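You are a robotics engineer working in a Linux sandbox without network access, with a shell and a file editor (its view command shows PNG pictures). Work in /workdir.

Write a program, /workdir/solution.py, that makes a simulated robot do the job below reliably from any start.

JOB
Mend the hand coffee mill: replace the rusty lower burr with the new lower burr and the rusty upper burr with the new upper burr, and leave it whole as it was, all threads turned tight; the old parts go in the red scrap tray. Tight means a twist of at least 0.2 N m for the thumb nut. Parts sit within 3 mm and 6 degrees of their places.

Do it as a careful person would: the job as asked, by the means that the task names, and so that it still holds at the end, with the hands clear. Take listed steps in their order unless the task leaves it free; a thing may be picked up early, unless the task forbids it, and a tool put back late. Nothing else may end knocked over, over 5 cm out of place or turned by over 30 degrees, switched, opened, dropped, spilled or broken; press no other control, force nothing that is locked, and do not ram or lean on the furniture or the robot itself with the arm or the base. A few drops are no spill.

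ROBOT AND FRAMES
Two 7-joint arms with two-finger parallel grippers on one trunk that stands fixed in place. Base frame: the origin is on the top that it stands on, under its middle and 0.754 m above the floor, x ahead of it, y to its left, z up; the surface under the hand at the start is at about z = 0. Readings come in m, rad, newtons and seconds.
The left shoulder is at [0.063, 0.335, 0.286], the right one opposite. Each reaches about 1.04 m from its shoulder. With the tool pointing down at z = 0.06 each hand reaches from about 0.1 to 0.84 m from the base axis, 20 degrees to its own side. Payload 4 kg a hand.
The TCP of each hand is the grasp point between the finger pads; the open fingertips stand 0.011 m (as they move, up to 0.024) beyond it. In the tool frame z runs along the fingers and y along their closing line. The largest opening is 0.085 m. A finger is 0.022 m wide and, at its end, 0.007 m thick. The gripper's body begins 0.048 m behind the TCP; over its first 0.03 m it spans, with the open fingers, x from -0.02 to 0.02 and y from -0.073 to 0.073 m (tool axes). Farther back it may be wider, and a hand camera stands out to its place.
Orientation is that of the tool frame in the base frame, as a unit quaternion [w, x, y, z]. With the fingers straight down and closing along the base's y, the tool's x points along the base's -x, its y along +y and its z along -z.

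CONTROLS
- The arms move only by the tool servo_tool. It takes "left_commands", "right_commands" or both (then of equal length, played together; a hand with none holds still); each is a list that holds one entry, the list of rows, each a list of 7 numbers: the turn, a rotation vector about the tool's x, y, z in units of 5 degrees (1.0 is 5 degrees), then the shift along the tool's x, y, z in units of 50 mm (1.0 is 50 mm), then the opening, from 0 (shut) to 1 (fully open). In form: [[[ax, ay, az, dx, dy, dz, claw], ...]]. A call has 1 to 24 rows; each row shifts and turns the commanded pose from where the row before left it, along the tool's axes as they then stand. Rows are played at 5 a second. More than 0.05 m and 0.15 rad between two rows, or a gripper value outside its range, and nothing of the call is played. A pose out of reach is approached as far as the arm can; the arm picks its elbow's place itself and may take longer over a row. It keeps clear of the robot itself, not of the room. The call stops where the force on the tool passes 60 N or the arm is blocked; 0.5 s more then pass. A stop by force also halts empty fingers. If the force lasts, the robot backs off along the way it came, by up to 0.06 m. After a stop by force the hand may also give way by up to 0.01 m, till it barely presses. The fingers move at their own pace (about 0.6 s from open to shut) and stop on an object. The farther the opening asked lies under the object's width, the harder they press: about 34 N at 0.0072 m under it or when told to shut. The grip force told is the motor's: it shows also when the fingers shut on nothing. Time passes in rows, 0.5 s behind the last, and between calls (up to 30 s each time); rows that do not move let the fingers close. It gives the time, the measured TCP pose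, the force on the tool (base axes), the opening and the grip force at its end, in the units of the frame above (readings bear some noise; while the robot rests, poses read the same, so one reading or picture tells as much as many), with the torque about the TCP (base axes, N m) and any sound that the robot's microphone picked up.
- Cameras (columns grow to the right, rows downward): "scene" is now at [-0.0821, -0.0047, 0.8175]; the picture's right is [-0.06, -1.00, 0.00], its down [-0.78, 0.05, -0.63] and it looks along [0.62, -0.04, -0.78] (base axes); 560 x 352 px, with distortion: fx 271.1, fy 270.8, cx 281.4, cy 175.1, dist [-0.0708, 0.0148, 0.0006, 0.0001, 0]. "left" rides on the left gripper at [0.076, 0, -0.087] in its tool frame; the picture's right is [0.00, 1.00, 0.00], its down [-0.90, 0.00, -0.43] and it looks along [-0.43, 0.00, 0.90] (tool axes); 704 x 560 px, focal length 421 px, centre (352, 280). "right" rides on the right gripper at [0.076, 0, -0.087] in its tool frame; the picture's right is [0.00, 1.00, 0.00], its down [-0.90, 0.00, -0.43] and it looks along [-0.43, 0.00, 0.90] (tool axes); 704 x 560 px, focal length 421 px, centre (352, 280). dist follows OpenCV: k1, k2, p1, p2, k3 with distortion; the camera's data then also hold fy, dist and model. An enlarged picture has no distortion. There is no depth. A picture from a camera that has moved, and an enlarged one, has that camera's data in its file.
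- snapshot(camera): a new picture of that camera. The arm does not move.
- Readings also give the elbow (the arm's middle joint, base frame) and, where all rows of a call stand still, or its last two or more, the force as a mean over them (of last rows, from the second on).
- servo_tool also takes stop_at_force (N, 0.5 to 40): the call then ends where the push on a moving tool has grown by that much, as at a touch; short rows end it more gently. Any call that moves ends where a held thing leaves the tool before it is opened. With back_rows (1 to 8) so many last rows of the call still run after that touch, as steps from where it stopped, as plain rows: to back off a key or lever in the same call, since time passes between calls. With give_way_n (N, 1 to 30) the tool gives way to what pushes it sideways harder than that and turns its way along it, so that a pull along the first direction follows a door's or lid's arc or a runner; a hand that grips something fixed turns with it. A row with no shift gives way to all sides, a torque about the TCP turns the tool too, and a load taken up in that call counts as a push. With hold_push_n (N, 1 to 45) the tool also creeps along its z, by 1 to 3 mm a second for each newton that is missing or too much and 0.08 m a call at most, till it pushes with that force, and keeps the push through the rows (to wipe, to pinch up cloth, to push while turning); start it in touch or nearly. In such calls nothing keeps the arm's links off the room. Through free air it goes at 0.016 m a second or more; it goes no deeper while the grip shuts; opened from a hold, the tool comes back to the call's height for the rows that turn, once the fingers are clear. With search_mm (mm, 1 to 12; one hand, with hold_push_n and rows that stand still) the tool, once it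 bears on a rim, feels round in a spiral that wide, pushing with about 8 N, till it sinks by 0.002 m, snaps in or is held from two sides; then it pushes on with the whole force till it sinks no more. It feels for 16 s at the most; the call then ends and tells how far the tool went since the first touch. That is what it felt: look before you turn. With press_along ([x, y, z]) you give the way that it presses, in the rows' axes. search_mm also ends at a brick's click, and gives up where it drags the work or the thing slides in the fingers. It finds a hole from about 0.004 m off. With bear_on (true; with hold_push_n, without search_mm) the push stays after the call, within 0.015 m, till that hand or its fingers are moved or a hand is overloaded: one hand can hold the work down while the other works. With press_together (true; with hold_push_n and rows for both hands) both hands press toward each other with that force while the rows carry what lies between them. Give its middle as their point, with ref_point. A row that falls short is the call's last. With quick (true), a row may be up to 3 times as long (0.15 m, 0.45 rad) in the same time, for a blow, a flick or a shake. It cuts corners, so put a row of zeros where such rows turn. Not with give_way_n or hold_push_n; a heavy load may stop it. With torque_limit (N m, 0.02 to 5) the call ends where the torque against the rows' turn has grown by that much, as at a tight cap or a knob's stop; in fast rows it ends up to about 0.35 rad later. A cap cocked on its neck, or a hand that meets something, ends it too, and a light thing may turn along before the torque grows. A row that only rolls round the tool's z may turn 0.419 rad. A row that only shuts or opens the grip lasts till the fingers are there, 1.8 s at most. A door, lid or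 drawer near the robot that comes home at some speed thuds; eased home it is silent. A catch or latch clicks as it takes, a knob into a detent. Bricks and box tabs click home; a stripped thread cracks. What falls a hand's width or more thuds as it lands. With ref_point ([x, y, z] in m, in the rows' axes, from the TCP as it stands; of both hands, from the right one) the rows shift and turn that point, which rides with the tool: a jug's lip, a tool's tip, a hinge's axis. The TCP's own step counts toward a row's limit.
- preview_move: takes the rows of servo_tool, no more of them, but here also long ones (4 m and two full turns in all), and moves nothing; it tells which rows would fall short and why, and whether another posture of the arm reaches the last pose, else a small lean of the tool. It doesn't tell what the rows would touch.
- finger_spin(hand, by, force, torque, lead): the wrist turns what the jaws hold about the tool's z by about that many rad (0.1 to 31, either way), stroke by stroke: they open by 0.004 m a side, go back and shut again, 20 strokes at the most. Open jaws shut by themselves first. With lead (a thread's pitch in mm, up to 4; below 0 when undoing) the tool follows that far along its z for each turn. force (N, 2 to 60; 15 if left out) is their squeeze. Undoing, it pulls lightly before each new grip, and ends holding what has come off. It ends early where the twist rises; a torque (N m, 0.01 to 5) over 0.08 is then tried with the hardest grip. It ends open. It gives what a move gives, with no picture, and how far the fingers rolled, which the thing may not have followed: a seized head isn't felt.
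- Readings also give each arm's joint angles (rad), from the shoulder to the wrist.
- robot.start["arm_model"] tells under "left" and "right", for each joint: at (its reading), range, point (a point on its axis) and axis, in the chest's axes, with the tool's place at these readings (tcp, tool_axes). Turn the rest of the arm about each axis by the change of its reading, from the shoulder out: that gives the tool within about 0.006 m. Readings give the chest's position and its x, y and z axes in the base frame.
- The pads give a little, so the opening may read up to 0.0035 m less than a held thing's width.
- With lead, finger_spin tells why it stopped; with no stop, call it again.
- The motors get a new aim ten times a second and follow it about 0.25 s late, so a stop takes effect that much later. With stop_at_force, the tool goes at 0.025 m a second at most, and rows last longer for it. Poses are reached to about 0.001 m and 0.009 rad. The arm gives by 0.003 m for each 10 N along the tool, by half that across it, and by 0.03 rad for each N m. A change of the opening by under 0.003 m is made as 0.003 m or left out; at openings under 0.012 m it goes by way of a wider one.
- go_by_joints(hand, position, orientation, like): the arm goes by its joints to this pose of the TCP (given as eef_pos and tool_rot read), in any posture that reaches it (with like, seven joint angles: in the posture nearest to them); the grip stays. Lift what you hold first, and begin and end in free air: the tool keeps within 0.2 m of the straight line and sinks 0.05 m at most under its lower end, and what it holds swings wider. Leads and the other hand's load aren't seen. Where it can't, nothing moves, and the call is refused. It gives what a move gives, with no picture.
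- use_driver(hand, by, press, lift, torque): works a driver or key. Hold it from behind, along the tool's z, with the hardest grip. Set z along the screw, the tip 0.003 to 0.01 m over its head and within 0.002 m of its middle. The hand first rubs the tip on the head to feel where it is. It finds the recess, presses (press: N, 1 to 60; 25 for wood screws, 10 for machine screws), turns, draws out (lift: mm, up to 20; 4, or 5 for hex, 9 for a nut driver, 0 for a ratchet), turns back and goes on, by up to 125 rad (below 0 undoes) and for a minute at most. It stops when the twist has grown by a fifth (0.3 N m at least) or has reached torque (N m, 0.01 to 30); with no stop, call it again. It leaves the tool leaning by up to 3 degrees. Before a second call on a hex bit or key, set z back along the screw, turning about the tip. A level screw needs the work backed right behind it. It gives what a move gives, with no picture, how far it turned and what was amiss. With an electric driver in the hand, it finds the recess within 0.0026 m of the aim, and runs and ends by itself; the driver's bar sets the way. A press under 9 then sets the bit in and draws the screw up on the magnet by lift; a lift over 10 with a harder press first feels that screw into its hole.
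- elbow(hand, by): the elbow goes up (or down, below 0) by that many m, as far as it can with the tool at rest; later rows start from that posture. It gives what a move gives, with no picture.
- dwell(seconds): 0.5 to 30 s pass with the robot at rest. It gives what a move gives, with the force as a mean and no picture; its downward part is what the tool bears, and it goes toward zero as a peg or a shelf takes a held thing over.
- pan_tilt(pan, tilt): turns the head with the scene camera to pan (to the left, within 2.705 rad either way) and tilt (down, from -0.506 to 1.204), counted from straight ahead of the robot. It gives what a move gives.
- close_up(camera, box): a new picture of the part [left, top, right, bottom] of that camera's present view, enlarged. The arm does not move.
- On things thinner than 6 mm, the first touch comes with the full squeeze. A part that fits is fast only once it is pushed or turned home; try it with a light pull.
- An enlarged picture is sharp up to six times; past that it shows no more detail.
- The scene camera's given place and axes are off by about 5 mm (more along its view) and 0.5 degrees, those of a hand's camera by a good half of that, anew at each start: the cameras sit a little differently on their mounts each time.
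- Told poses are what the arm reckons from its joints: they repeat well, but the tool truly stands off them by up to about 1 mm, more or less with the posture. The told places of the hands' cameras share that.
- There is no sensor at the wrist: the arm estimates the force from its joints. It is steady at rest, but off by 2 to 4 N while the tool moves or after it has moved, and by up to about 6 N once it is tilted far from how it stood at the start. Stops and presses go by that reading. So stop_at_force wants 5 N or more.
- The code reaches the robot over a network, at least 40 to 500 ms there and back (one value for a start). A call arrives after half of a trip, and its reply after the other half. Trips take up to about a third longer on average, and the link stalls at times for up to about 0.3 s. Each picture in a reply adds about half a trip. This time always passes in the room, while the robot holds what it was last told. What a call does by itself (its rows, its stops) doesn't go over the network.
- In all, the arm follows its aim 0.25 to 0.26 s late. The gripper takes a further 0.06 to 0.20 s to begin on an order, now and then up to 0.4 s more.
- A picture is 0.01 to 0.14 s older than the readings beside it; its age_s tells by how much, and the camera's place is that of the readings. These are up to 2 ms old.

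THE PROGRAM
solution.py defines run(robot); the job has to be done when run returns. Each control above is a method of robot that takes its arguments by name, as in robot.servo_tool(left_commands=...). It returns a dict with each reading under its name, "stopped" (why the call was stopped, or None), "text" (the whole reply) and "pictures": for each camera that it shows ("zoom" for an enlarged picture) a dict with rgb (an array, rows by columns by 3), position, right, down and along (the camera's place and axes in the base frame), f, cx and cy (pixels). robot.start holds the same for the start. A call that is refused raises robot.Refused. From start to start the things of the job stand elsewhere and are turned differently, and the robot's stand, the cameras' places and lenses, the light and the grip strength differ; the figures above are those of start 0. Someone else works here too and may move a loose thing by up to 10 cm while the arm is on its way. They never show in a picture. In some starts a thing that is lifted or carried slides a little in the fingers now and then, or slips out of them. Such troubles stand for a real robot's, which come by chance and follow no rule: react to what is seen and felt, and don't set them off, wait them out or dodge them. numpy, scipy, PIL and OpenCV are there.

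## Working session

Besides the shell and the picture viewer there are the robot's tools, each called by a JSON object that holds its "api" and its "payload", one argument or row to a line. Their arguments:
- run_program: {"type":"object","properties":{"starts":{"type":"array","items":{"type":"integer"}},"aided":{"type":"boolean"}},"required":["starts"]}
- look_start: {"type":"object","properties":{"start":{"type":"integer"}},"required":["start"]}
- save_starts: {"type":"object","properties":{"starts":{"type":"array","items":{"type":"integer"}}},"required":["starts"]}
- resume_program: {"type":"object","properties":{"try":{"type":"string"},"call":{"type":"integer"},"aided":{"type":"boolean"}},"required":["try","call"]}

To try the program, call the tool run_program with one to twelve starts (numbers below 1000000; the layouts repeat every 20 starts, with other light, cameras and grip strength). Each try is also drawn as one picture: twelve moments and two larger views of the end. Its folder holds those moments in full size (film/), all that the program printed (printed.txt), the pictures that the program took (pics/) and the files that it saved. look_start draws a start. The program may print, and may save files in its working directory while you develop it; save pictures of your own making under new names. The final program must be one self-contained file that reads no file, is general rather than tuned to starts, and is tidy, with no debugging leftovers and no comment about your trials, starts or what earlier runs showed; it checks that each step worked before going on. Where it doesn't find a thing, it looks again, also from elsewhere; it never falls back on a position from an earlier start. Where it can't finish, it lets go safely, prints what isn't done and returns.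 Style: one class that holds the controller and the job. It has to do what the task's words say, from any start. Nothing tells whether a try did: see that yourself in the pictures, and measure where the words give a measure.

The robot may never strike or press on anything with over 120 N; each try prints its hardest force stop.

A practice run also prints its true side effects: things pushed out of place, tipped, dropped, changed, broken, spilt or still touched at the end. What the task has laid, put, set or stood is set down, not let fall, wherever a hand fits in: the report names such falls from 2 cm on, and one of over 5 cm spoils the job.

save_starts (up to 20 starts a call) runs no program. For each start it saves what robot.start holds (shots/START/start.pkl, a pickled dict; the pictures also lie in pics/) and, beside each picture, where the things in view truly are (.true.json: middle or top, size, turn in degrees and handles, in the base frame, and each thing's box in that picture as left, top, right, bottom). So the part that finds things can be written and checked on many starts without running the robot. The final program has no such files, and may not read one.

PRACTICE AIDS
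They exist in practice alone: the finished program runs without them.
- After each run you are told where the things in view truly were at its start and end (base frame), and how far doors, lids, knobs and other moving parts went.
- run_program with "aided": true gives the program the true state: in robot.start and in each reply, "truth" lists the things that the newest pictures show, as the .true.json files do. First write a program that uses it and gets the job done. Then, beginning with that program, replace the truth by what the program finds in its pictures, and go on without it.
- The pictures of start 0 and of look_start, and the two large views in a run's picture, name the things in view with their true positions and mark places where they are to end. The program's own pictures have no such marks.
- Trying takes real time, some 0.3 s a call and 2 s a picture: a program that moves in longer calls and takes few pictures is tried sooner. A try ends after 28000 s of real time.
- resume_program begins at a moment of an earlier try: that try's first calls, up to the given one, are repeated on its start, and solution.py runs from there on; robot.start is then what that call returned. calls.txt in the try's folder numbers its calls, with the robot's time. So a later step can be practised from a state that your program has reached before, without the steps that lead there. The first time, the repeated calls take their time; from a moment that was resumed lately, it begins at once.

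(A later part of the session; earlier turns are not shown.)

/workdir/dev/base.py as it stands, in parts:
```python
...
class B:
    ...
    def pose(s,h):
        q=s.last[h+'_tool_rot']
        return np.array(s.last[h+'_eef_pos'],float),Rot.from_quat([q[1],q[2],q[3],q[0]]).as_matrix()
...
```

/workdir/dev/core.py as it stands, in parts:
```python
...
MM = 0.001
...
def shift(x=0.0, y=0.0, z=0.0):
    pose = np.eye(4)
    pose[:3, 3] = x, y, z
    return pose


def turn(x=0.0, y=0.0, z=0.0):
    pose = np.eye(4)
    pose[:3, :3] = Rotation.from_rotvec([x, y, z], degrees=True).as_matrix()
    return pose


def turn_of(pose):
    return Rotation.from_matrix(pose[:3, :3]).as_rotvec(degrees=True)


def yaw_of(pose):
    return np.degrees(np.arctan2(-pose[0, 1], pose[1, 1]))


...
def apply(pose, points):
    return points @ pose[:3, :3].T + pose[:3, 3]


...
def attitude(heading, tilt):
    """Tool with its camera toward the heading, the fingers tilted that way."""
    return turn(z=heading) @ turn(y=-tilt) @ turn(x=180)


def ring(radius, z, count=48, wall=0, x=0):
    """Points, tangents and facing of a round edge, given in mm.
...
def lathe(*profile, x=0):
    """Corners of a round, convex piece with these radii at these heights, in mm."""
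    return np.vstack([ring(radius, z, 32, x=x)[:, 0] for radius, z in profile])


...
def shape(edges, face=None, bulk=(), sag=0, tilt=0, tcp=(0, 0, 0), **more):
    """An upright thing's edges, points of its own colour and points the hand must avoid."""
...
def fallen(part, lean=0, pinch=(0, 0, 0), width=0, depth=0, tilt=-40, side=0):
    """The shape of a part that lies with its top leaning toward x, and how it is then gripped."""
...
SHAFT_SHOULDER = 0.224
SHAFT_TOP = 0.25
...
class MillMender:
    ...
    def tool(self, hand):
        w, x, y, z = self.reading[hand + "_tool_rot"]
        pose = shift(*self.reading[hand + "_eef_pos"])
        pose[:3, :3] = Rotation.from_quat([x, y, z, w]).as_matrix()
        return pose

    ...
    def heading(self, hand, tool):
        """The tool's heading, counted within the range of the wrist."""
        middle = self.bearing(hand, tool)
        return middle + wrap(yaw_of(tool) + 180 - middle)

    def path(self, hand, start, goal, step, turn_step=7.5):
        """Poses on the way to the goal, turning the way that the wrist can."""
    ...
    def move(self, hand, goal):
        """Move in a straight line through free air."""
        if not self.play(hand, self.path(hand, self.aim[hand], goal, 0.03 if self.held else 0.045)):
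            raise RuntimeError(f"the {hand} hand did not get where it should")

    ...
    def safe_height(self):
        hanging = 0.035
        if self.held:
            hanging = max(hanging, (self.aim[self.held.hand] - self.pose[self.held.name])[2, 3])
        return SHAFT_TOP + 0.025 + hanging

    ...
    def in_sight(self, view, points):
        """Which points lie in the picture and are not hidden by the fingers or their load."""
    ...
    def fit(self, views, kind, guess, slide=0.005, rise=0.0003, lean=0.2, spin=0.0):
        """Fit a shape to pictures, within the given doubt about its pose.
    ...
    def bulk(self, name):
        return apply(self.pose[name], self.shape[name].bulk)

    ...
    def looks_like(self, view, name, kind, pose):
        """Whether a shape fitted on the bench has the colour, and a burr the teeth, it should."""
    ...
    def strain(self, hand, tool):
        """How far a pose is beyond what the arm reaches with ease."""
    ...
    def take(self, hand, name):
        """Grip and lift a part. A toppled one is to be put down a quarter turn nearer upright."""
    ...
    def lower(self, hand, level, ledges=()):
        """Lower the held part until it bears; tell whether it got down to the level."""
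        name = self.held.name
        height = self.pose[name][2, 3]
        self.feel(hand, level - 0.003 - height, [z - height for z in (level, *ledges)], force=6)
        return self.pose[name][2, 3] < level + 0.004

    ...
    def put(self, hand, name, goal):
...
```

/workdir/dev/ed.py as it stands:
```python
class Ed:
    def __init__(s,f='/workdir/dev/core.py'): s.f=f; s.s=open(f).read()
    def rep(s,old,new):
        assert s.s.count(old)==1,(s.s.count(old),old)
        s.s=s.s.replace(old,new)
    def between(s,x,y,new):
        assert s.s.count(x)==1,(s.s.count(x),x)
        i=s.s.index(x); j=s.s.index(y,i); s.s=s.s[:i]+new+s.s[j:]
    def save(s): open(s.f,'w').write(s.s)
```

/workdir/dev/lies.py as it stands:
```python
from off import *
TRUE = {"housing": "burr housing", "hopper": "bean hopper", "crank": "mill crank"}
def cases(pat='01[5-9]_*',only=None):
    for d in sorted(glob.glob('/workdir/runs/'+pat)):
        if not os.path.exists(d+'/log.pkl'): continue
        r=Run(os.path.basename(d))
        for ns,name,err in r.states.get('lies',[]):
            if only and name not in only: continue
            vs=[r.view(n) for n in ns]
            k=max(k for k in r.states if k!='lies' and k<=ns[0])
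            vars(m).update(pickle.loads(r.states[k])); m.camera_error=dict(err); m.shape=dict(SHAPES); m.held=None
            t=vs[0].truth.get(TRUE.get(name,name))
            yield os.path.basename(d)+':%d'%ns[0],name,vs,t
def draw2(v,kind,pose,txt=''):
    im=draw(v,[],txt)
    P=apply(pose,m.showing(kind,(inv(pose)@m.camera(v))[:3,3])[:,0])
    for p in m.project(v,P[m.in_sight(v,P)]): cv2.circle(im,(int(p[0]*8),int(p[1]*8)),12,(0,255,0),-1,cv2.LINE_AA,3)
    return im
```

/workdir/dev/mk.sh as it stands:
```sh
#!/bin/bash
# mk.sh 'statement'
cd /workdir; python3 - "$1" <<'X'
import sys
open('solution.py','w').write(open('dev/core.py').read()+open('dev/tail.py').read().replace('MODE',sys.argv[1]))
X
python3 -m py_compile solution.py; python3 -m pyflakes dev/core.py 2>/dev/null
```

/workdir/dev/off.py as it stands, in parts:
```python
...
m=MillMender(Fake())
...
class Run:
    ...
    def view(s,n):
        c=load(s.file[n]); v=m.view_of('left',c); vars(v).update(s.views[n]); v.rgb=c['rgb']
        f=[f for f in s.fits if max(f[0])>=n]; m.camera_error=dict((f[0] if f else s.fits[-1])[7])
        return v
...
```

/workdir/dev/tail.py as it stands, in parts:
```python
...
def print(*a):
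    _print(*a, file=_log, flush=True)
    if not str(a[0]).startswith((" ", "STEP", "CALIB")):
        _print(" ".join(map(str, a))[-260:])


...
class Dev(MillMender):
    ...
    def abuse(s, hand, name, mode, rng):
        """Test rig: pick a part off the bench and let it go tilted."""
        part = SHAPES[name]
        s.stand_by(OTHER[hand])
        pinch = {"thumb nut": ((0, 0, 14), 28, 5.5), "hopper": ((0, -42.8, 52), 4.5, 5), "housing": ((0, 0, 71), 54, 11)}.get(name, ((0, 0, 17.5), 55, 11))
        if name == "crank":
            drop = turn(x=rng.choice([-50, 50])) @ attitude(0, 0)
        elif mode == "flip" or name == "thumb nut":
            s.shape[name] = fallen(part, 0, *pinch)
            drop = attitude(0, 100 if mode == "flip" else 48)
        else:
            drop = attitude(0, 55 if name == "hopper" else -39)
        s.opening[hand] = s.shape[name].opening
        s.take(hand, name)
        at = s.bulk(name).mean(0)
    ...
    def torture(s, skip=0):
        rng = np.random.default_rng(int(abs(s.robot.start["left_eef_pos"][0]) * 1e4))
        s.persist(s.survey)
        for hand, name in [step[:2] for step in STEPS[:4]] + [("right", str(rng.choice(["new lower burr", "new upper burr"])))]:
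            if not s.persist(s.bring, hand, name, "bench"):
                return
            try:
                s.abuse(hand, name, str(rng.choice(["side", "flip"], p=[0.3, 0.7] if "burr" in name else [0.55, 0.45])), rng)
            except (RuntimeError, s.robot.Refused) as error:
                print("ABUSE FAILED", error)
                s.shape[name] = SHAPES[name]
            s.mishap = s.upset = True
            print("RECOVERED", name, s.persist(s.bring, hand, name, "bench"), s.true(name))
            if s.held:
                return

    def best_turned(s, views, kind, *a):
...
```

```bash
cd /workdir/dev && python3 - <<'X'
from ed import Ed
e=Ed()
e.rep("lathe((18, 8), (45, 38), (45, 54)), lathe((18, 0), (18, 9)), lathe((42, 50), (42, 54))],","lathe((18, 10), (45, 36), (45, 54)), lathe((18, 0), (18, 11)),\n            lathe((42, 50), (42, 54))],")
e.rep("lathe((14.2, 4), (14.2, 16.5), (11, 18)), lathe((7.5, 0), (7.5, 5))","lathe((14.2, 5), (14.2, 15), (11, 18)), lathe((8, 0), (8, 6))")
e.between("    pieces=[np.array([(x, y, z)","    rests=[*((80",'''    pieces=[np.array([(x, side * y, z) for x in (-6, -87.5) for side in (-1, 1)
                      for y, z in ((6, 4), (7, 5), (7, 11), (6, 12))]) * MM,
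            lathe((9, 0), (9, 14)), lathe((7, 18), (13, 24.5), (13, 41), (9.5, 44), x=-82.5)],
''')
e.rep("rests=[(90, (0, 0, 71), 54, 11), (180, (0, 0, 5), 78, 12)]","rests=[(90, (0, 0, 33), 78, 7), (180, (0, 0, 22), 78, 8)]")
e.rep("rests=[(90, (0, 0, 14), 28, 5.5), (180, (0, 0, 5), 28, 5.5)]","rests=[(90, (0, 0, 14), 28, 7), (180, (0, 0, 5), 28, 6.5)]")
e.between("    def travel(self","    def safe_height",'''    def raised(self, hand, tool):
        """The tool lifted clear of the bench, and set more upright where the arm needs that."""
        high = shift(z=max(0, self.safe_height() - tool[2, 3])) @ tool
        upright = shift(*high[:3, 3]) @ attitude(self.heading(hand, tool), 0)
        return min([high, *self.path(hand, high, upright, 1)], key=lambda p: self.strain(hand, p))

    def travel(self, hand, goal):
        """Go up, across over everything on the bench, and down to the goal."""
        start = self.aim[hand]
        turning = norm(turn_of(inv(start) @ goal)) > 18
        if turning or norm((goal - start)[:2, 3]) > 0.03:
            if start[2, 3] < self.safe_height() - 0.003:
                self.move(hand, self.raised(hand, start))
            across = self.move if self.held and not turning else self.swing
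            across(hand, self.raised(hand, goal))
        if not np.allclose(self.aim[hand], goal, atol=1e-4):
            self.move(hand, goal)

''')
e.rep('''                resting = -0.008 < pose[2, 3] < 0.03
                if support > 0.45 and resting and self.looks_like(views[0], name, rest, pose):''','''                if (support > 0.45 and -0.008 < pose[2, 3] < 0.03
                        and self.in_sight(views[0], apply(pose, rest.bulk)).mean() > 0.7
                        and self.looks_like(views[0], name, rest, pose)):''')
e.rep('''        room = ring(norm(rests[0].bulk[:, :2], axis=1).max() / MM + 15, 15)[:, 0]
''','''        room = ring(1.5 * np.abs(rests[0].bulk).max() / MM, 20)[:, 0]
''')
e.rep('''        return self.pose[name][2, 3] < level + 0.004
''','''        return self.pose[name][2, 3] - level
''')
e.rep('''tell whether it got down to the level."""''','''give how far it stays above the level."""''')
e.rep("        if not self.lower(hand, pose[2, 3]):","        if self.lower(hand, pose[2, 3]) > (0.02 if self.upset else 0.004):")
e.rep("            if self.lower(hand, pose[2, 3], (SHAFT_TOP, SHAFT_SHOULDER, pose[2, 3] + 0.008)):","            if self.lower(hand, pose[2, 3], ledges) < 0.004:")
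e.rep('''        for _ in range(4):
            if self.lower(''','''        ledges = SHAFT_TOP, SHAFT_SHOULDER, pose[2, 3] + 0.008
        for _ in range(4):
            if self.lower(''')
e.save()
X
cat > /tmp/nut.py <<'X'
import sys; sys.path.insert(0,'/workdir/dev')
from off import *
C=[]
for d in sorted(glob.glob('/workdir/runs/013_*')):
    r=Run(os.path.basename(d))
    for f in r.fits:
        if f[1]=='thumb nut' and f[6]>0.55:
            v=r.view(f[0][0]); t=v.truth.get('thumb nut')
            if not t: continue
            v.load=None
            c='held' if f[3][0]<0.003 else 'mill' if t['centre'][2]>0.2 else 'bench'
            C.append((c,v,f,t))
def test(tag,edges):
    k=shape(edges); R={}
    for c,v,f,t in C:
        m.camera_error=f[7]; p,s=m.fit([v],k,f[2],*f[3])
        e=(apply(p,np.array([0,0,0.009]))-t['centre'])*1000
        R.setdefault(c,[]).append([*apply(turn(z=-yaw_of(v.tool)-180),e),s])
    print(tag,' | '.join(f'{c} {np.mean(R[c],0)} sd {np.std(R[c],0)[:2]}' for c in sorted(R)))
test('old',[ring(14.1, 16.5, 64), ring(14.2, 4, 64, 1)])
for z1,z0 in ((15,5),(16,5),(15.5,4.5),(15,4),(16,4)):
    test((z1,z0),[ring(14.2, z1, 64), ring(14.2, z0, 64, 1)])
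X
python3 /tmp/nut.py
```

```text
old bench [-0.44 -0.07 -0.55  0.75] sd [0.52 0.76] | held [-0.81  0.06 -0.77  0.71] sd [0.84 0.64] | mill [-0.04  0.14  0.02  0.76] sd [0.65 0.58]
(15, 5) bench [-0.48 -0.08  0.33  0.77] sd [0.54 0.77] | held [-0.14  0.06  0.95  0.72] sd [0.86 0.68] | mill [-0.06  0.16  0.74  0.76] sd [0.63 0.58]
(16, 5) bench [-0.43 -0.06 -0.34  0.81] sd [0.52 0.75] | held [-0.23  0.08  0.02  0.8 ] sd [0.61 0.63] | mill [0.02 0.17 0.24 0.8 ] sd [0.66 0.57]
(15.5, 4.5) bench [-0.55 -0.06 -0.12  0.82] sd [0.52 0.76] | held [-0.41  0.09  0.28  0.8 ] sd [0.63 0.64] | mill [-0.11  0.17  0.41  0.81] sd [0.64 0.57]
(15, 4) bench [-0.67 -0.07  0.09  0.82] sd [0.52 0.77] | held [-0.59  0.1   0.52  0.8 ] sd [0.65 0.64] | mill [-0.25  0.18  0.58  0.81] sd [0.63 0.58]
(16, 4) bench [-0.69 -0.07 -0.63  0.79] sd [0.52 0.78] | held [-0.96  0.07 -0.65  0.77] sd [0.6  0.62] | mill [-0.21  0.17  0.    0.79] sd [0.68 0.58]
```

```bash
cd /workdir/dev && python3 - <<'X'
from ed import Ed
e=Ed()
e.rep("[ring(14.1, 16.5, 64), ring(14.2, 4, 64, 1)]","[ring(14.2, 16, 64), ring(14.2, 5, 64, 1)]")
e.save()
e=Ed('/workdir/dev/tail.py')
e.rep('''        if name == "crank":
''','''        if mode == "flip" and name not in ("crank", "hopper"):
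            s.shape[name], s.upset = fallen(part, *part.rests[-1]), True
            for _ in range(2):
                s.opening[hand] = s.shape[name].opening
                s.take(hand, name)
                s.put(hand, name, "bench")
            print("DROPPED", name, "mirrored")
            return
        if name == "crank":
''')
e.rep('''        rng = np.random.default_rng(int(abs(s.robot.start["left_eef_pos"][0]) * 1e4))''','''        rng = np.random.default_rng(int(s.robot.start["pictures"]["scene"]["rgb"].sum()))''')
e.rep('''            if s.held:
                return
''','''            if s.held or s.upset:
                return
''')
e.save()
X
./mk.sh 'globals().update(ATTEMPTS=6); m.torture()'; OMP_NUM_THREADS=1 python3 ev.py '015_*' 'crank,thumb nut'
```

```text
015_start20:120 thumb nut True [ 0.01  0.41 -2.54] lean 3/0 [(0.74, 0, 0), (0.52, 180, 0), (0.5, 90, -120)] 3s 
015_start24:111 thumb nut True [ 0.38 -0.61  1.3 ] lean 88/90 [(0.73, 90, -93), (0.45, 0, 0), (0.34, 180, 0)] 3s 
015_start20:161 crank True [ 0.22  0.68 -1.25] lean 167/168 [(0.64, 180, -125), (0.54, 0, 54), (0.39, 80, 176)] 8s 
015_start24:141 thumb nut True [-0.48 -0.75  2.17] lean 6/0 [(0.67, 0, 0), (0.46, 90, -121), (0.42, 180, 0)] 3s 
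015_start24:186 crank True [-1.07 -1.01  2.85] lean 89/94 [(0.52, 80, -79), (0.35, 180, -100), (0.34, 0, -167)] 7s 
015_start27:124 thumb nut True [0.94 0.39 0.74] lean 2/0 [(0.77, 0, 0), (0.52, 180, 0), (0.47, 90, -116)] 3s 
015_start24:217 crank True [ 0.89 -0.92  0.06] lean 2/2 [(0.64, 0, 0), (0.48, 180, 31), (0.44, 80, 173)] 10s 
015_start27:201 crank True [ 1.07  1.34 -0.05] lean 2/2 [(0.62, 0, -46), (0.45, 80, 127), (0.41, 180, 134)] 9s 
015_start27:168 crank True [-0.12  0.54  2.77] lean 91/94 [(0.56, 80, -110), (0.39, 0, 72), (0.38, 180, -88)] 6s 
015_start31:127 thumb nut True [-1.14 -1.24  1.7 ] lean 90/90 [(0.77, 90, -34), (0.4, 180, 0), (0.4, 0, 0)] 2s 
015_start31:109 thumb nut True [-0.93 -0.56  1.49] lean 90/90 [(0.82, 90, -48), (0.4, 0, 0), (0.37, 180, 0)] 3s 
015_start31:153 thumb nut True [-1.29  0.22  0.59] lean 3/0 [(0.83, 0, 0), (0.56, 180, 0), (0.47, 90, -94)] 3s 
015_start31:196 crank False [-0.02 -2.02 30.43] lean 0/2 [(0.57, 180, 91), (0.39, 0, 91), (0.37, 80, -179)] 6s BAD
```

{"api": "run_program", "payload": {
  "starts": [21,22,25,33,36,39],
  "aided": true
}}

```text
start 21: the program ran to its end; ended at 976 s after 451 calls; force stops 0; side effects: none; picture: runs/016_start21/film.png
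truly, at the start (base frame, m): new lower burr middle [0.674, -0.277, 0.013], turned -77.0 degrees; new upper burr middle [0.595, -0.3, 0.023], turned 90.0 degrees; burr housing middle [0.555, -0.03, 0.139], turned 90.0 degrees; bean hopper middle [0.555, -0.03, 0.191], turned 90.0 degrees; mill crank middle [0.555, 0.014, 0.246], turned 90.0 degrees; thumb nut middle [0.555, -0.03, 0.247], turned 90.0 degrees; mill scrap top [0.595, 0.225, 0.016], turned 90.0 degrees; coffee mill leaflet middle [0.225, -0.03, 0.133], turned 90.0 degrees; coffee mill base middle [0.558, -0.03, 0.131], turned 90.0 degrees; oak work board middle [0.53, -0.03, 0.006], turned 90.0 degrees; red scrap tray middle [0.595, 0.225, 0.025], turned 90.0 degrees
truly, at the end (base frame, m): new lower burr middle [0.674, -0.277, 0.013], turned -77.0 degrees; new upper burr middle [0.614, -0.331, 0.023], turned -104.0 degrees; burr housing middle [0.474, 0.248, 0.047], turned 96.0 degrees; bean hopper middle [0.475, 0.14, 0.039], turned -134.0 degrees; mill crank middle [0.475, -0.266, 0.033], turned 90.0 degrees; thumb nut middle [0.455, -0.161, 0.021], turned -41.0 degrees; rusty lower burr middle [0.555, -0.03, 0.123], turned 90.0 degrees; rusty upper burr middle [0.555, -0.03, 0.14], turned 90.0 degrees; mill scrap top [0.595, 0.225, 0.016], turned 90.0 degrees; coffee mill base middle [0.558, -0.03, 0.131], turned 90.0 degrees; oak work board middle [0.53, -0.03, 0.006], turned 90.0 degrees; red scrap tray middle [0.595, 0.225, 0.025], turned 90.0 degrees; icing tip middle [0.18, -0.33, 0.019], turned 99.0 degrees
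DROPPED thumb nut side [ 481.4 -194.4   41.7] lean 132.0 yaw -94.3
LIES [109] thumb nut True 90 [ 481.7 -178.8   12. ] lean 2.3 yaw -94.8 [(0.78, 90, -95), (0.43, 0, 0), (0.42, 180, 0)] cpu 3 TRUE [0.483, -0.177, 0.026] [0.008, 0.044] yaw 175.0 tilt 90
LIES [137] thumb nut True 0 [ 453.2 -162.9   13.5] lean 2.4 yaw 0.0 [(0.47, 90, -123), (0.53, 180, 0), (0.8, 0, 0)] cpu 3 TRUE [0.455, -0.161, 0.021] [0.012, 0.03] yaw -41.0 tilt 0
RECOVERED thumb nut True  TRUE [0.455, -0.161, 0.021] [0.012, 0.03] yaw -41.0 tilt 0
NO DROP POSE
LIES [180] crank True 0 [ 473.2 -311.1   13.2] lean 2.8 yaw -90.1 [(0.68, 0, -90), (0.47, 80, 177), (0.61, 180, 90)] cpu 5 TRUE [0.475, -0.266, 0.033] [0.009, 0.057] yaw 90.0 tilt 2
RECOVERED crank True  TRUE [0.475, -0.266, 0.033] [0.009, 0.057] yaw 90.0 tilt 2
ABUSE FAILED it found no way there; nothing moved
LIES [248] hopper True 0 [474.1 140.2  12.5] lean 0.1 yaw 0.0 [(0.88, 0, 0), (0.34, 54, 82), (0.42, 180, 0)] cpu 7 TRUE [0.475, 0.14, 0.039] [0.012, 0.066] yaw -134.0 tilt 0
RECOVERED hopper True  TRUE [0.475, 0.14, 0.039] [0.012, 0.066] yaw -134.0 tilt 0
DROPPED housing mirrored
LIES [324] housing True 180 [473.5 248.8  12.1] lean 0.6 yaw 0.0 [(0.32, 90, 119), (0.29, 0, 0), (0.56, 180, 0)] cpu 7 TRUE [0.475, 0.249, 0.047] [0.012, 0.082] yaw 30.0 tilt 180
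LIES [352] housing True 90 [469.8 249.7  12.6] lean 0.8 yaw -90.5 [(0.27, 0, 0), (0.6, 90, -90), (0.26, 180, 0)] cpu 6 TRUE [0.47, 0.249, 0.051] [0.008, 0.094] yaw 180.0 tilt 90
LIES [377] housing True 0 [473.6 248.7  12.3] lean 0.3 yaw -0.0 [(0.3, 90, 62), (0.67, 0, 0), (0.29, 180, 0)] cpu 7 TRUE [0.474, 0.248, 0.047] [0.012, 0.082] yaw 96.0 tilt 0
RECOVERED housing True  TRUE [0.474, 0.248, 0.047] [0.012, 0.082] yaw 96.0 tilt 0
ABUSE FAILED the fingers met something above the new upper burr
LIES [418] new upper burr True 90 [ 595.9 -329.9   11.2] lean 1.6 yaw -112.2 [(0.71, 90, -112), (0.4, 0, 0), (0.82, 180, 0)] cpu 4 TRUE [0.598, -0.329, 0.039] [0.002, 0.076] yaw -22.0 tilt 90
Mishap: the right hand did not get where it should.
Mishap: the new upper burr caught on something.
LIES [445] new upper burr True 0 [ 613.  -331.3   12.4] lean 0.2 yaw -0.0 [(0.34, 90, -90), (0.68, 0, 0), (0.81, 180, 0)] cpu 4 TRUE [0.614, -0.331, 0.023] [0.012, 0.034] yaw -104.0 tilt 0
RECOVERED new upper burr True  TRUE [0.614, -0.331, 0.023] [0.012, 0.034] yaw -104.0 tilt 0

start 22: the program ran to its end; ended at 876 s after 407 calls; force stops 0; side effects: none; picture: runs/016_start22/film.png
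truly, at the start (base frame, m): new lower burr middle [0.711, -0.258, 0.007], turned 14.0 degrees; new upper burr middle [0.595, -0.3, 0.023], turned 90.0 degrees; burr housing middle [0.555, -0.03, 0.139], turned 90.0 degrees; bean hopper middle [0.555, -0.03, 0.191], turned 90.0 degrees; mill crank middle [0.555, 0.014, 0.246], turned 90.0 degrees; thumb nut middle [0.555, -0.03, 0.247], turned 90.0 degrees; mill scrap top [0.595, 0.225, 0.016], turned 90.0 degrees; coffee mill leaflet middle [0.225, -0.03, 0.133], turned 90.0 degrees; coffee mill base middle [0.558, -0.03, 0.131], turned 90.0 degrees; oak work board middle [0.53, -0.03, 0.006], turned 90.0 degrees
truly, at the end (base frame, m): new lower burr middle [0.711, -0.258, 0.007], turned 14.0 degrees; new upper burr middle [0.59, -0.292, 0.023], turned 69.0 degrees; burr housing middle [0.474, 0.25, 0.047], turned 89.0 degrees; bean hopper middle [0.474, 0.142, 0.039], turned -74.0 degrees; mill crank middle [0.476, -0.266, 0.033], turned 90.0 degrees; thumb nut middle [0.456, -0.161, 0.021], turned -46.0 degrees; rusty lower burr middle [0.555, -0.03, 0.123], turned 90.0 degrees; rusty upper burr middle [0.555, -0.03, 0.14], turned 90.0 degrees; mill scrap top [0.595, 0.225, 0.016], turned 90.0 degrees; coffee mill base middle [0.558, -0.03, 0.131], turned 90.0 degrees; oak work board middle [0.53, -0.03, 0.006], turned 90.0 degrees; red scrap tray middle [0.595, 0.225, 0.025], turned 90.0 degrees; icing tip middle [0.18, -0.33, 0.019], turned 99.0 degrees; coffee mill leaflet middle [0.225, -0.03, 0.133], turned 90.0 degrees
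DROPPED thumb nut side [ 461.3 -158.7   42.2] lean 132.0 yaw -95.3
LIES [111] thumb nut True 90 [ 466.8 -142.6   13. ] lean 2.3 yaw -96.0 [(0.83, 90, -96), (0.43, 180, 0), (0.47, 0, 0)] cpu 3 TRUE [0.466, -0.142, 0.026] [0.008, 0.045] yaw 174.0 tilt 90
LIES [139] thumb nut True 0 [ 457.4 -161.    13.1] lean 2.1 yaw -0.0 [(0.48, 90, -109), (0.53, 180, 0), (0.75, 0, 0)] cpu 2 TRUE [0.456, -0.161, 0.021] [0.012, 0.03] yaw -46.0 tilt 0
RECOVERED thumb nut True  TRUE [0.456, -0.161, 0.021] [0.012, 0.03] yaw -46.0 tilt 0
NO DROP POSE
LIES [182] crank True 0 [ 476.7 -309.9   13.5] lean 1.8 yaw -89.9 [(0.69, 0, -90), (0.37, 80, -6), (0.6, 180, 90)] cpu 5 TRUE [0.476, -0.266, 0.033] [0.009, 0.057] yaw 90.0 tilt 2
RECOVERED crank True  TRUE [0.476, -0.266, 0.033] [0.009, 0.057] yaw 90.0 tilt 2
DROPPED hopper side [423.1 195.3  68.5] lean 125.0 yaw 70.4
LIES [234] hopper True 54 [456.2 161.8  10.4] lean 2.1 yaw 71.5 [(0.3, 0, 0), (0.69, 54, 74), (0.32, 180, 0)] cpu 6 TRUE [0.451, 0.153, 0.042] [-0.018, 0.103] yaw 94.0 tilt 54
LIES [263] hopper True 0 [477.8 141.3  10.3] lean 0.7 yaw -0.0 [(0.38, 180, 0), (0.66, 0, 0), (0.34, 54, 85)] cpu 7 TRUE [0.474, 0.142, 0.039] [0.012, 0.066] yaw -74.0 tilt 0
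RECOVERED hopper True  TRUE [0.474, 0.142, 0.039] [0.012, 0.066] yaw -74.0 tilt 0
DROPPED housing side [471.6 288.3  61.5] lean 141.0 yaw -124.3
LIES [311] housing True 90 [449.6 255.6  12.1] lean 2.3 yaw 55.3 [(0.34, 0, 0), (0.23, 180, 0), (0.57, 90, 55)] cpu 9 TRUE [0.446, 0.256, 0.051] [0.01, 0.092] yaw 145.0 tilt 90
LIES [339] housing True 0 [477.  250.6  11.1] lean 0.6 yaw 0.0 [(0.31, 90, 180), (0.54, 0, 0), (0.32, 180, 0)] cpu 6 TRUE [0.474, 0.25, 0.047] [0.012, 0.082] yaw 89.0 tilt 0
RECOVERED housing True  TRUE [0.474, 0.25, 0.047] [0.012, 0.082] yaw 89.0 tilt 0
ABUSE FAILED the fingers met something above the new upper burr
LIES [380] new upper burr True 90 [ 627.8 -296.7   10.6] lean 1.0 yaw -110.8 [(0.71, 90, -111), (0.42, 0, 0), (0.69, 180, 0)] cpu 5 TRUE [0.626, -0.298, 0.039] [0.012, 0.066] yaw -21.0 tilt 90
Mishap: the new upper burr slipped out of the fingers.
LIES [402] new upper burr True 0 [ 591.3 -291.2   13.4] lean 0.7 yaw 0.0 [(0.71, 0, 0), (0.33, 90, -100), (0.72, 180, 0)] cpu 5 TRUE [0.59, -0.292, 0.023] [0.012, 0.034] yaw 69.0 tilt 0
RECOVERED new upper burr True  TRUE [0.59, -0.292, 0.023] [0.012, 0.034] yaw 69.0 tilt 0

start 25: the program ran to its end; ended at 966 s after 450 calls; force stops 0; side effects: none; picture: runs/016_start25/film.png
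truly, at the start (base frame, m): new lower burr middle [0.564, -0.226, 0.019], turned 166.0 degrees; new upper burr middle [0.595, -0.3, 0.023], turned 90.0 degrees; burr housing middle [0.555, -0.03, 0.139], turned 90.0 degrees; bean hopper middle [0.555, -0.03, 0.191], turned 90.0 degrees; mill crank middle [0.555, 0.014, 0.246], turned 90.0 degrees; thumb nut middle [0.555, -0.03, 0.247], turned 90.0 degrees; mill scrap top [0.595, 0.225, 0.016], turned 90.0 degrees; coffee mill leaflet middle [0.225, -0.03, 0.133], turned 90.0 degrees
truly, at the end (base frame, m): new lower burr middle [0.541, -0.236, 0.04], turned 82.0 degrees; new upper burr middle [0.595, -0.3, 0.023], turned 90.0 degrees; burr housing middle [0.474, 0.25, 0.047], turned 78.0 degrees; bean hopper middle [0.475, 0.141, 0.039], turned -105.0 degrees; mill crank middle [0.455, -0.265, 0.033], turned 90.0 degrees; thumb nut middle [0.455, -0.161, 0.021], turned 4.0 degrees; rusty lower burr middle [0.555, -0.03, 0.123], turned 90.0 degrees; rusty upper burr middle [0.555, -0.03, 0.14], turned 90.0 degrees; mill scrap top [0.595, 0.225, 0.016], turned 90.0 degrees; red scrap tray middle [0.595, 0.225, 0.025], turned 90.0 degrees
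 180, 0)] cpu 2 TRUE [0.472, -0.241, 0.026] [0.008, 0.045] yaw 25.0 tilt 90
LIES [185] thumb nut True 0 [ 455.6 -161.2   12.7] lean 1.2 yaw 0.0 [(0.52, 90, -106), (0.54, 180, 0), (0.82, 0, 0)] cpu 2 TRUE [0.455, -0.161, 0.021] [0.012, 0.03] yaw 4.0 tilt 0
RECOVERED thumb nut True  TRUE [0.455, -0.161, 0.021] [0.012, 0.03] yaw 4.0 tilt 0
ABUSE FAILED the crank slipped out of the fingers
LIES [222] crank True 0 [ 454.7 -309.6   12.1] lean 2.0 yaw -90.3 [(0.63, 0, -90), (0.44, 80, -180), (0.5, 180, 90)] cpu 6 TRUE [0.455, -0.265, 0.033] [0.009, 0.057] yaw 90.0 tilt 2
RECOVERED crank True  TRUE [0.455, -0.265, 0.033] [0.009, 0.057] yaw 90.0 tilt 2
DROPPED hopper side [448.5 172.3  67.8] lean 125.0 yaw 33.6
LIES [275] hopper True 54 [446.3 134.5  12.7] lean 1.8 yaw 44.8 [(0.7, 54, 45), (0.28, 180, 0), (0.51, 0, 0)] cpu 8 TRUE [0.442, 0.127, 0.042] [-0.018, 0.103] yaw 19.0 tilt 54
Mishap: the hopper slipped out of the fingers.
LIES [295] hopper True 54 [454.  135.   13.4] lean 2.3 yaw 42.7 [(0.31, 180, 0), (0.3, 0, 0), (0.63, 54, 43)] cpu 11 TRUE [0.45, 0.127, 0.042] [-0.018, 0.103] yaw 17.0 tilt 54
LIES [323] hopper True 0 [474.6 141.9  12.8] lean 0.2 yaw 0.0 [(0.33, 54, 79), (0.44, 180, 0), (0.67, 0, 0)] cpu 8 TRUE [0.475, 0.141, 0.039] [0.012, 0.066] yaw -105.0 tilt 0
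RECOVERED hopper True  TRUE [0.475, 0.141, 0.039] [0.012, 0.066] yaw -105.0 tilt 0
DROPPED housing side [492.4 285.4  61.4] lean 141.0 yaw -106.7
LIES [371] housing True 90 [471.4 249.2  11.8] lean 0.3 yaw 74.4 [(0.3, 0, 0), (0.29, 180, 0), (0.64, 90, 74)] cpu 7 TRUE [0.472, 0.248, 0.051] [0.005, 0.097] yaw 164.0 tilt 90
LIES [401] housing True 0 [474.1 251.7  11.9] lean 0.2 yaw 0.0 [(0.31, 90, -2), (0.56, 180, 0), (0.71, 0, 0)] cpu 6 TRUE [0.474, 0.25, 0.047] [0.012, 0.082] yaw 78.0 tilt 0
RECOVERED housing True  TRUE [0.474, 0.25, 0.047] [0.012, 0.082] yaw 78.0 tilt 0
DROPPED new lower burr side [ 557.2 -234.7   49.1] lean 141.0 yaw 171.8
LIES [428] new lower burr True 90 [ 669.5 -446.2   -6.6] lean 2.5 yaw 89.9 [(0.56, 90, 90), (0.38, 0, 0), (0.34, 180, 0)] cpu 6 TRUE [0.541, -0.236, 0.04] [0.012, 0.068] yaw 82.0 tilt 90
Mishap: the fingers did not close on the new lower burr.
Mishap: it found no way there; nothing moved.
Mishap: it found no way there; nothing moved.
Mishap: it found no way there; nothing moved.
Mishap: it found no way there; nothing moved.
Mishap: it found no way there; nothing moved.
RECOVERED new lower burr False  TRUE [0.541, -0.236, 0.04] [0.012, 0.068] yaw 82.0 tilt 90

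start 33: the program ran to its end; ended at 932 s after 416 calls; force stops 0; side effects: none; picture: runs/016_start33/film.png
truly, at the start (base frame, m): new lower burr middle [0.542, -0.219, 0.019], turned 175.0 degrees; new upper burr middle [0.595, -0.3, 0.023], turned 90.0 degrees; burr housing middle [0.555, -0.03, 0.139], turned 90.0 degrees; bean hopper middle [0.555, -0.03, 0.191], turned 90.0 degrees; mill crank middle [0.555, 0.014, 0.246], turned 90.0 degrees; thumb nut middle [0.555, -0.03, 0.247], turned 90.0 degrees; mill scrap top [0.595, 0.225, 0.016], turned 90.0 degrees; coffee mill leaflet middle [0.225, -0.03, 0.133], turned 90.0 degrees
truly, at the end (base frame, m): new lower burr middle [0.542, -0.219, 0.019], turned 175.0 degrees; new upper burr middle [0.6, -0.294, 0.023], turned 93.0 degrees; burr housing middle [0.475, 0.251, 0.047], turned 83.0 degrees; bean hopper middle [0.474, 0.134, 0.039], turned -80.0 degrees; mill crank middle [0.47, -0.332, 0.033], turned -179.0 degrees; thumb nut middle [0.455, -0.159, 0.021], turned -42.0 degrees; rusty lower burr middle [0.555, -0.03, 0.123], turned 90.0 degrees; rusty upper burr middle [0.555, -0.03, 0.14], turned 90.0 degrees; mill scrap top [0.595, 0.225, 0.016], turned 90.0 degrees; coffee mill base middle [0.558, -0.03, 0.131], turned 90.0 degrees; oak work board middle [0.53, -0.03, 0.006], turned 90.0 degrees; red scrap tray middle [0.595, 0.225, 0.025], turned 90.0 degrees; icing tip middle [0.18, -0.33, 0.019], turned 99.0 degrees
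b nut side [ 447.4 -155.2   41.8] lean 132.0 yaw -92.4
LIES [107] thumb nut True 90 [ 449.  -138.3   12.3] lean 2.3 yaw -93.4 [(0.73, 90, -93), (0.44, 180, -1), (0.46, 0, 0)] cpu 3 TRUE [0.449, -0.138, 0.026] [0.008, 0.044] yaw 177.0 tilt 90
LIES [135] thumb nut True 0 [ 455.3 -158.3   13.2] lean 2.9 yaw 0.0 [(0.49, 90, -109), (0.55, 180, 0), (0.79, 0, 0)] cpu 3 TRUE [0.455, -0.159, 0.021] [0.012, 0.03] yaw -42.0 tilt 0
RECOVERED thumb nut True  TRUE [0.455, -0.159, 0.021] [0.012, 0.03] yaw -42.0 tilt 0
DROPPED crank flip [ 458.3 -321.1   78.8] lean 130.0 yaw 146.0
LIES [175] crank True 80 [ 448.1 -307.2   12.6] lean 3.7 yaw -123.8 [(0.45, 0, -13), (0.57, 80, -124), (0.47, 180, -119)] cpu 4 TRUE [0.448, -0.307, 0.025] [0.005, 0.044] yaw 146.0 tilt 76
Mishap: the right hand did not get where it should.
Mishap: the right hand did not get where it should.
Mishap: the right hand did not get where it should.
LIES [222] crank True 0 [ 514.8 -329.8   12. ] lean 2.4 yaw 1.3 [(0.71, 0, 1), (0.39, 80, 91), (0.57, 180, -179)] cpu 6 TRUE [0.47, -0.332, 0.033] [0.009, 0.057] yaw -179.0 tilt 2
RECOVERED crank True  TRUE [0.47, -0.332, 0.033] [0.009, 0.057] yaw -179.0 tilt 2
DROPPED hopper flip [429.3 205.7 142.8] lean 80.0 yaw 78.1
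LIES [274] hopper True 54 [375.4 137.8  -0.6] lean 3.4 yaw 145.7 [(0.51, 54, 146), (0.3, 180, 0), (0.43, 0, 0)] cpu 7 TRUE [0.381, 0.134, 0.03] [-0.03, 0.091] yaw 168.0 tilt 54
LIES [307] hopper True 0 [476.7 134.   11. ] lean 0.5 yaw -0.0 [(0.34, 54, -88), (0.41, 180, 0), (0.66, 0, 0)] cpu 10 TRUE [0.474, 0.134, 0.039] [0.012, 0.066] yaw -80.0 tilt 0
RECOVERED hopper True  TRUE [0.474, 0.134, 0.039] [0.012, 0.066] yaw -80.0 tilt 0
DROPPED housing side [499.4 293.3  61.1] lean 141.0 yaw -104.9
LIES [356] housing True 90 [485.6 254.3  11.6] lean 0.3 yaw 74.0 [(0.27, 0, 0), (0.28, 180, 0), (0.62, 90, 74)] cpu 7 TRUE [0.484, 0.254, 0.051] [0.008, 0.094] yaw 164.0 tilt 90
LIES [386] housing True 0 [476.6 250.6  10.2] lean 0.4 yaw 0.0 [(0.3, 90, 1), (0.56, 0, 0), (0.43, 180, 0)] cpu 7 TRUE [0.475, 0.251, 0.047] [0.012, 0.082] yaw 83.0 tilt 0
RECOVERED housing True  TRUE [0.475, 0.251, 0.047] [0.012, 0.082] yaw 83.0 tilt 0
ABUSE FAILED the new upper burr slipped out of the fingers
LIES [411] new upper burr True 0 [ 600.2 -292.6   12.1] lean 0.8 yaw 0.0 [(0.32, 90, -17), (0.73, 0, 0), (0.77, 180, 0)] cpu 4 TRUE [0.6, -0.294, 0.023] [0.012, 0.034] yaw 93.0 tilt 0
RECOVERED new upper burr True  TRUE [0.6, -0.294, 0.023] [0.012, 0.034] yaw 93.0 tilt 0

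start 36: the program ran to its end; ended at 1770 s after 750 calls; force stops 1, the hardest at 74 N; side effects: none; picture: runs/016_start36/film.png
truly, at the start (base frame, m): new lower burr middle [0.57, -0.336, 0.014], turned -54.0 degrees; new upper burr middle [0.545, -0.25, 0.023], turned 90.0 degrees; burr housing middle [0.505, 0.02, 0.139], turned 90.0 degrees; bean hopper middle [0.505, 0.02, 0.191], turned 90.0 degrees; mill crank middle [0.505, 0.064, 0.246], turned 90.0 degrees; thumb nut middle [0.505, 0.02, 0.247], turned 90.0 degrees; rusty upper burr middle [0.505, 0.02, 0.14], turned 90.0 degrees; mill scrap top [0.545, 0.275, 0.016], turned 90.0 degrees; coffee mill leaflet middle [0.175, 0.02, 0.133], turned 90.0 degrees
truly, at the end (base frame, m): new lower burr middle [0.466, -0.13, 0.019], turned 177.0 degrees; new upper burr middle [0.545, -0.25, 0.023], turned 90.0 degrees; burr housing middle [0.426, 0.301, 0.047], turned 80.0 degrees; bean hopper middle [0.427, 0.19, 0.039], turned -81.0 degrees; mill crank middle [0.414, -0.251, 0.033], turned -137.0 degrees; thumb nut middle [0.404, -0.11, 0.021], turned -102.0 degrees; rusty lower burr middle [0.505, 0.02, 0.123], turned 90.0 degrees; rusty upper burr middle [0.505, 0.02, 0.14], turned 90.0 degrees; mill scrap top [0.545, 0.275, 0.016], turned 90.0 degrees; coffee mill base middle [0.508, 0.02, 0.131], turned 90.0 degrees; oak work board middle [0.48, 0.02, 0.006], turned 90.0 degrees; coffee mill leaflet middle [0.175, 0.02, 0.133], turned 90.0 degrees; red scrap tray middle [0.545, 0.275, 0.025], turned 90.0 degrees; icing tip middle [0.13, -0.28, 0.019], turned 99.0 degrees
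-137.0 tilt 2
RECOVERED crank True  TRUE [0.414, -0.251, 0.033] [0.009, 0.057] yaw -137.0 tilt 2
DROPPED hopper side [387.9 215.3  68.2] lean 125.0 yaw 103.0
LIES [345] hopper True 54 [429.1 203.6  10.9] lean 5.7 yaw 108.1 [(0.75, 54, 102), (0.35, 0, 0), (0.33, 180, 0)] cpu 7 TRUE [0.433, 0.197, 0.042] [-0.018, 0.103] yaw 128.0 tilt 54
LIES [375] hopper True 0 [428.6 189.1  11. ] lean 0.5 yaw -0.0 [(0.34, 54, 88), (0.71, 0, 0), (0.47, 180, 0)] cpu 8 TRUE [0.427, 0.19, 0.039] [0.012, 0.066] yaw -81.0 tilt 0
RECOVERED hopper True  TRUE [0.427, 0.19, 0.039] [0.012, 0.066] yaw -81.0 tilt 0
DROPPED housing mirrored
LIES [452] housing True 180 [426.9 296.7  11.2] lean 0.7 yaw -0.0 [(0.32, 90, 169), (0.58, 180, 0), (0.33, 0, 0)] cpu 5 TRUE [0.425, 0.298, 0.047] [0.012, 0.082] yaw 45.0 tilt 180
LIES [489] housing True 90 [427.6 298.1  11. ] lean 0.5 yaw 90.6 [(0.28, 180, 0), (0.67, 90, 91), (0.26, 0, 0)] cpu 5 TRUE [0.426, 0.299, 0.051] [0.007, 0.095] yaw -180.0 tilt 90
LIES [520] housing True 0 [427.9 300.9  11.8] lean 0.4 yaw 0.0 [(0.31, 90, -51), (0.7, 0, 0), (0.33, 180, 0)] cpu 5 TRUE [0.426, 0.301, 0.047] [0.012, 0.082] yaw 80.0 tilt 0
RECOVERED housing True  TRUE [0.426, 0.301, 0.047] [0.012, 0.082] yaw 80.0 tilt 0
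DROPPED new lower burr mirrored
LIES [580] new lower burr True 180 [ 486.4 -151.4   12.7] lean 2.0 yaw 0.0 [(0.31, 90, 163), (0.73, 0, 0), (0.73, 180, 0)] cpu 5 TRUE [0.486, -0.151, 0.019] [0.012, 0.025] yaw 39.0 tilt 180
LIES [606] new lower burr True 90 [ 569.  -191.5   12.2] lean 1.0 yaw -109.4 [(0.75, 90, -109), (0.61, 0, 0), (0.61, 180, 0)] cpu 3 TRUE [0.568, -0.191, 0.04] [0.002, 0.078] yaw 160.0 tilt 90
LIES [641] new lower burr True 180 [ 486.3 -150.9   12.3] lean 1.8 yaw 0.0 [(0.3, 90, -127), (0.77, 0, 0), (0.77, 180, 0)] cpu 3 TRUE [0.486, -0.15, 0.019] [0.012, 0.025] yaw -72.0 tilt 180
LIES [668] new lower burr True 90 [ 597.7 -201.5   12.5] lean 0.1 yaw -109.5 [(0.81, 90, -110), (0.65, 0, 0), (0.65, 180, 0)] cpu 3 TRUE [0.597, -0.201, 0.04] [0.002, 0.078] yaw -20.0 tilt 90
LIES [703] new lower burr True 180 [ 487.6 -151.3   11.9] lean 0.5 yaw 0.0 [(0.29, 90, 160), (0.81, 0, 0), (0.81, 180, 0)] cpu 3 TRUE [0.487, -0.151, 0.019] [0.012, 0.025] yaw 116.0 tilt 180
LIES [730] new lower burr True 90 [ 567.9 -190.7   11.1] lean 1.6 yaw 69.5 [(0.74, 90, 70), (0.64, 180, 0), (0.64, 0, 0)] cpu 3 TRUE [0.566, -0.19, 0.039] [0.002, 0.076] yaw 159.0 tilt 90
RECOVERED new lower burr False  TRUE [0.525, -0.257, 0.292] [0.285, 0.299] yaw 177.0 tilt 0

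start 39: the program ran to its end; ended at 987 s after 455 calls; force stops 0; side effects: mill lower on the floor; picture: runs/016_start39/film.png
truly, at the start (base frame, m): new lower burr middle [0.638, -0.241, 0.007], turned -92.0 degrees; new upper burr middle [0.545, -0.25, 0.023], turned 90.0 degrees; burr housing middle [0.505, 0.02, 0.139], turned 90.0 degrees; bean hopper middle [0.505, 0.02, 0.191], turned 90.0 degrees; mill crank middle [0.505, 0.064, 0.246], turned 90.0 degrees; thumb nut middle [0.505, 0.02, 0.247], turned 90.0 degrees; rusty upper burr middle [0.505, 0.02, 0.14], turned 90.0 degrees; mill scrap top [0.545, 0.275, 0.016], turned 90.0 degrees; coffee mill leaflet middle [0.175, 0.02, 0.133], turned 90.0 degrees; coffee mill base middle [0.508, 0.02, 0.131], turned 90.0 degrees
truly, at the end (base frame, m): new upper burr middle [0.545, -0.25, 0.023], turned 90.0 degrees; burr housing middle [0.425, 0.3, 0.047], turned 105.0 degrees; bean hopper middle [0.469, 0.144, 0.039], turned 87.0 degrees; mill crank middle [0.426, -0.216, 0.033], turned 90.0 degrees; thumb nut middle [0.405, -0.11, 0.021], turned -3.0 degrees; rusty lower burr middle [0.505, 0.02, 0.123], turned 90.0 degrees; rusty upper burr middle [0.505, 0.02, 0.14], turned 90.0 degrees; mill scrap top [0.545, 0.275, 0.016], turned 90.0 degrees; red scrap tray middle [0.545, 0.275, 0.025], turned 90.0 degrees; coffee mill base middle [0.508, 0.02, 0.131], turned 90.0 degrees
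 nut True 90 [ 434.  -116.2   12.3] lean 1.7 yaw -79.0 [(0.76, 90, -79), (0.42, 0, 0), (0.41, 180, 0)] cpu 3 TRUE [0.433, -0.115, 0.026] [0.008, 0.044] yaw -169.0 tilt 90
LIES [135] thumb nut True 0 [ 405.2 -110.2   13. ] lean 5.7 yaw -0.1 [(0.48, 90, -84), (0.45, 180, 0), (0.7, 0, 0)] cpu 3 TRUE [0.405, -0.11, 0.021] [0.012, 0.03] yaw -3.0 tilt 0
RECOVERED thumb nut True  TRUE [0.405, -0.11, 0.021] [0.012, 0.03] yaw -3.0 tilt 0
NO DROP POSE
LIES [178] crank True 0 [ 426.5 -261.9   11.8] lean 4.3 yaw -90.5 [(0.65, 0, -90), (0.46, 80, 179), (0.58, 180, 90)] cpu 5 TRUE [0.426, -0.216, 0.033] [0.009, 0.057] yaw 90.0 tilt 2
RECOVERED crank True  TRUE [0.426, -0.216, 0.033] [0.009, 0.057] yaw 90.0 tilt 2
ABUSE FAILED the fingers did not close on the hopper
LIES [228] hopper True 0 [468.8 142.9  12.3] lean 0.3 yaw -0.0 [(0.88, 0, 0), (0.33, 54, 87), (0.44, 180, 0)] cpu 6 TRUE [0.469, 0.144, 0.039] [0.012, 0.066] yaw 87.0 tilt 0
RECOVERED hopper True  TRUE [0.469, 0.144, 0.039] [0.012, 0.066] yaw 87.0 tilt 0
Mishap: something is in the way of the housing.
LIES [268] housing True 0 [425.2 299.3  14. ] lean 0.5 yaw 0.0 [(0.64, 0, 0), (0.43, 180, 0), (0.29, 90, 78)] cpu 7 TRUE [0.426, 0.299, 0.047] [0.012, 0.082] yaw 93.0 tilt 0
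DROPPED housing mirrored
LIES [323] housing True 180 [425.4 298.8  12.5] lean 0.6 yaw 0.0 [(0.32, 90, 0), (0.36, 0, 0), (0.58, 180, 0)] cpu 9 TRUE [0.426, 0.3, 0.047] [0.012, 0.082] yaw -111.0 tilt 180
LIES [356] housing True 90 [413.6 316.3  11.8] lean 1.2 yaw 88.5 [(0.19, 0, 0), (0.71, 90, 89), (0.27, 180, 0)] cpu 8 TRUE [0.413, 0.318, 0.051] [0.002, 0.1] yaw -1.0 tilt 90
LIES [387] housing True 0 [425.5 299.7  12.9] lean 0.2 yaw -0.0 [(0.34, 90, 171), (0.53, 180, 0), (0.74, 0, 0)] cpu 6 TRUE [0.426, 0.3, 0.047] [0.012, 0.082] yaw 105.0 tilt 0
RECOVERED housing True  TRUE [0.426, 0.3, 0.047] [0.012, 0.082] yaw 105.0 tilt 0
ABUSE FAILED the right hand did not get where it should
Mishap: the new lower burr caught on something.
LIES [438] new lower burr True 90 [682.3  90.6  -3.8] lean 3.6 yaw 179.8 [(0.26, 180, 0), (0.49, 90, 180), (0.2, 0, 0)] cpu 4 TRUE [1.157, -0.362, -0.743] [-0.75, -0.737] yaw 63.0 tilt 0
Mishap: the fingers met something above the new lower burr.
Mishap: it found no way there; nothing moved.
Mishap: it found no way there; nothing moved.
Mishap: it found no way there; nothing moved.
Mishap: it found no way there; nothing moved.
RECOVERED new lower burr False  TRUE [1.157, -0.362, -0.743] [-0.75, -0.737] yaw 63.0 tilt 0
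```

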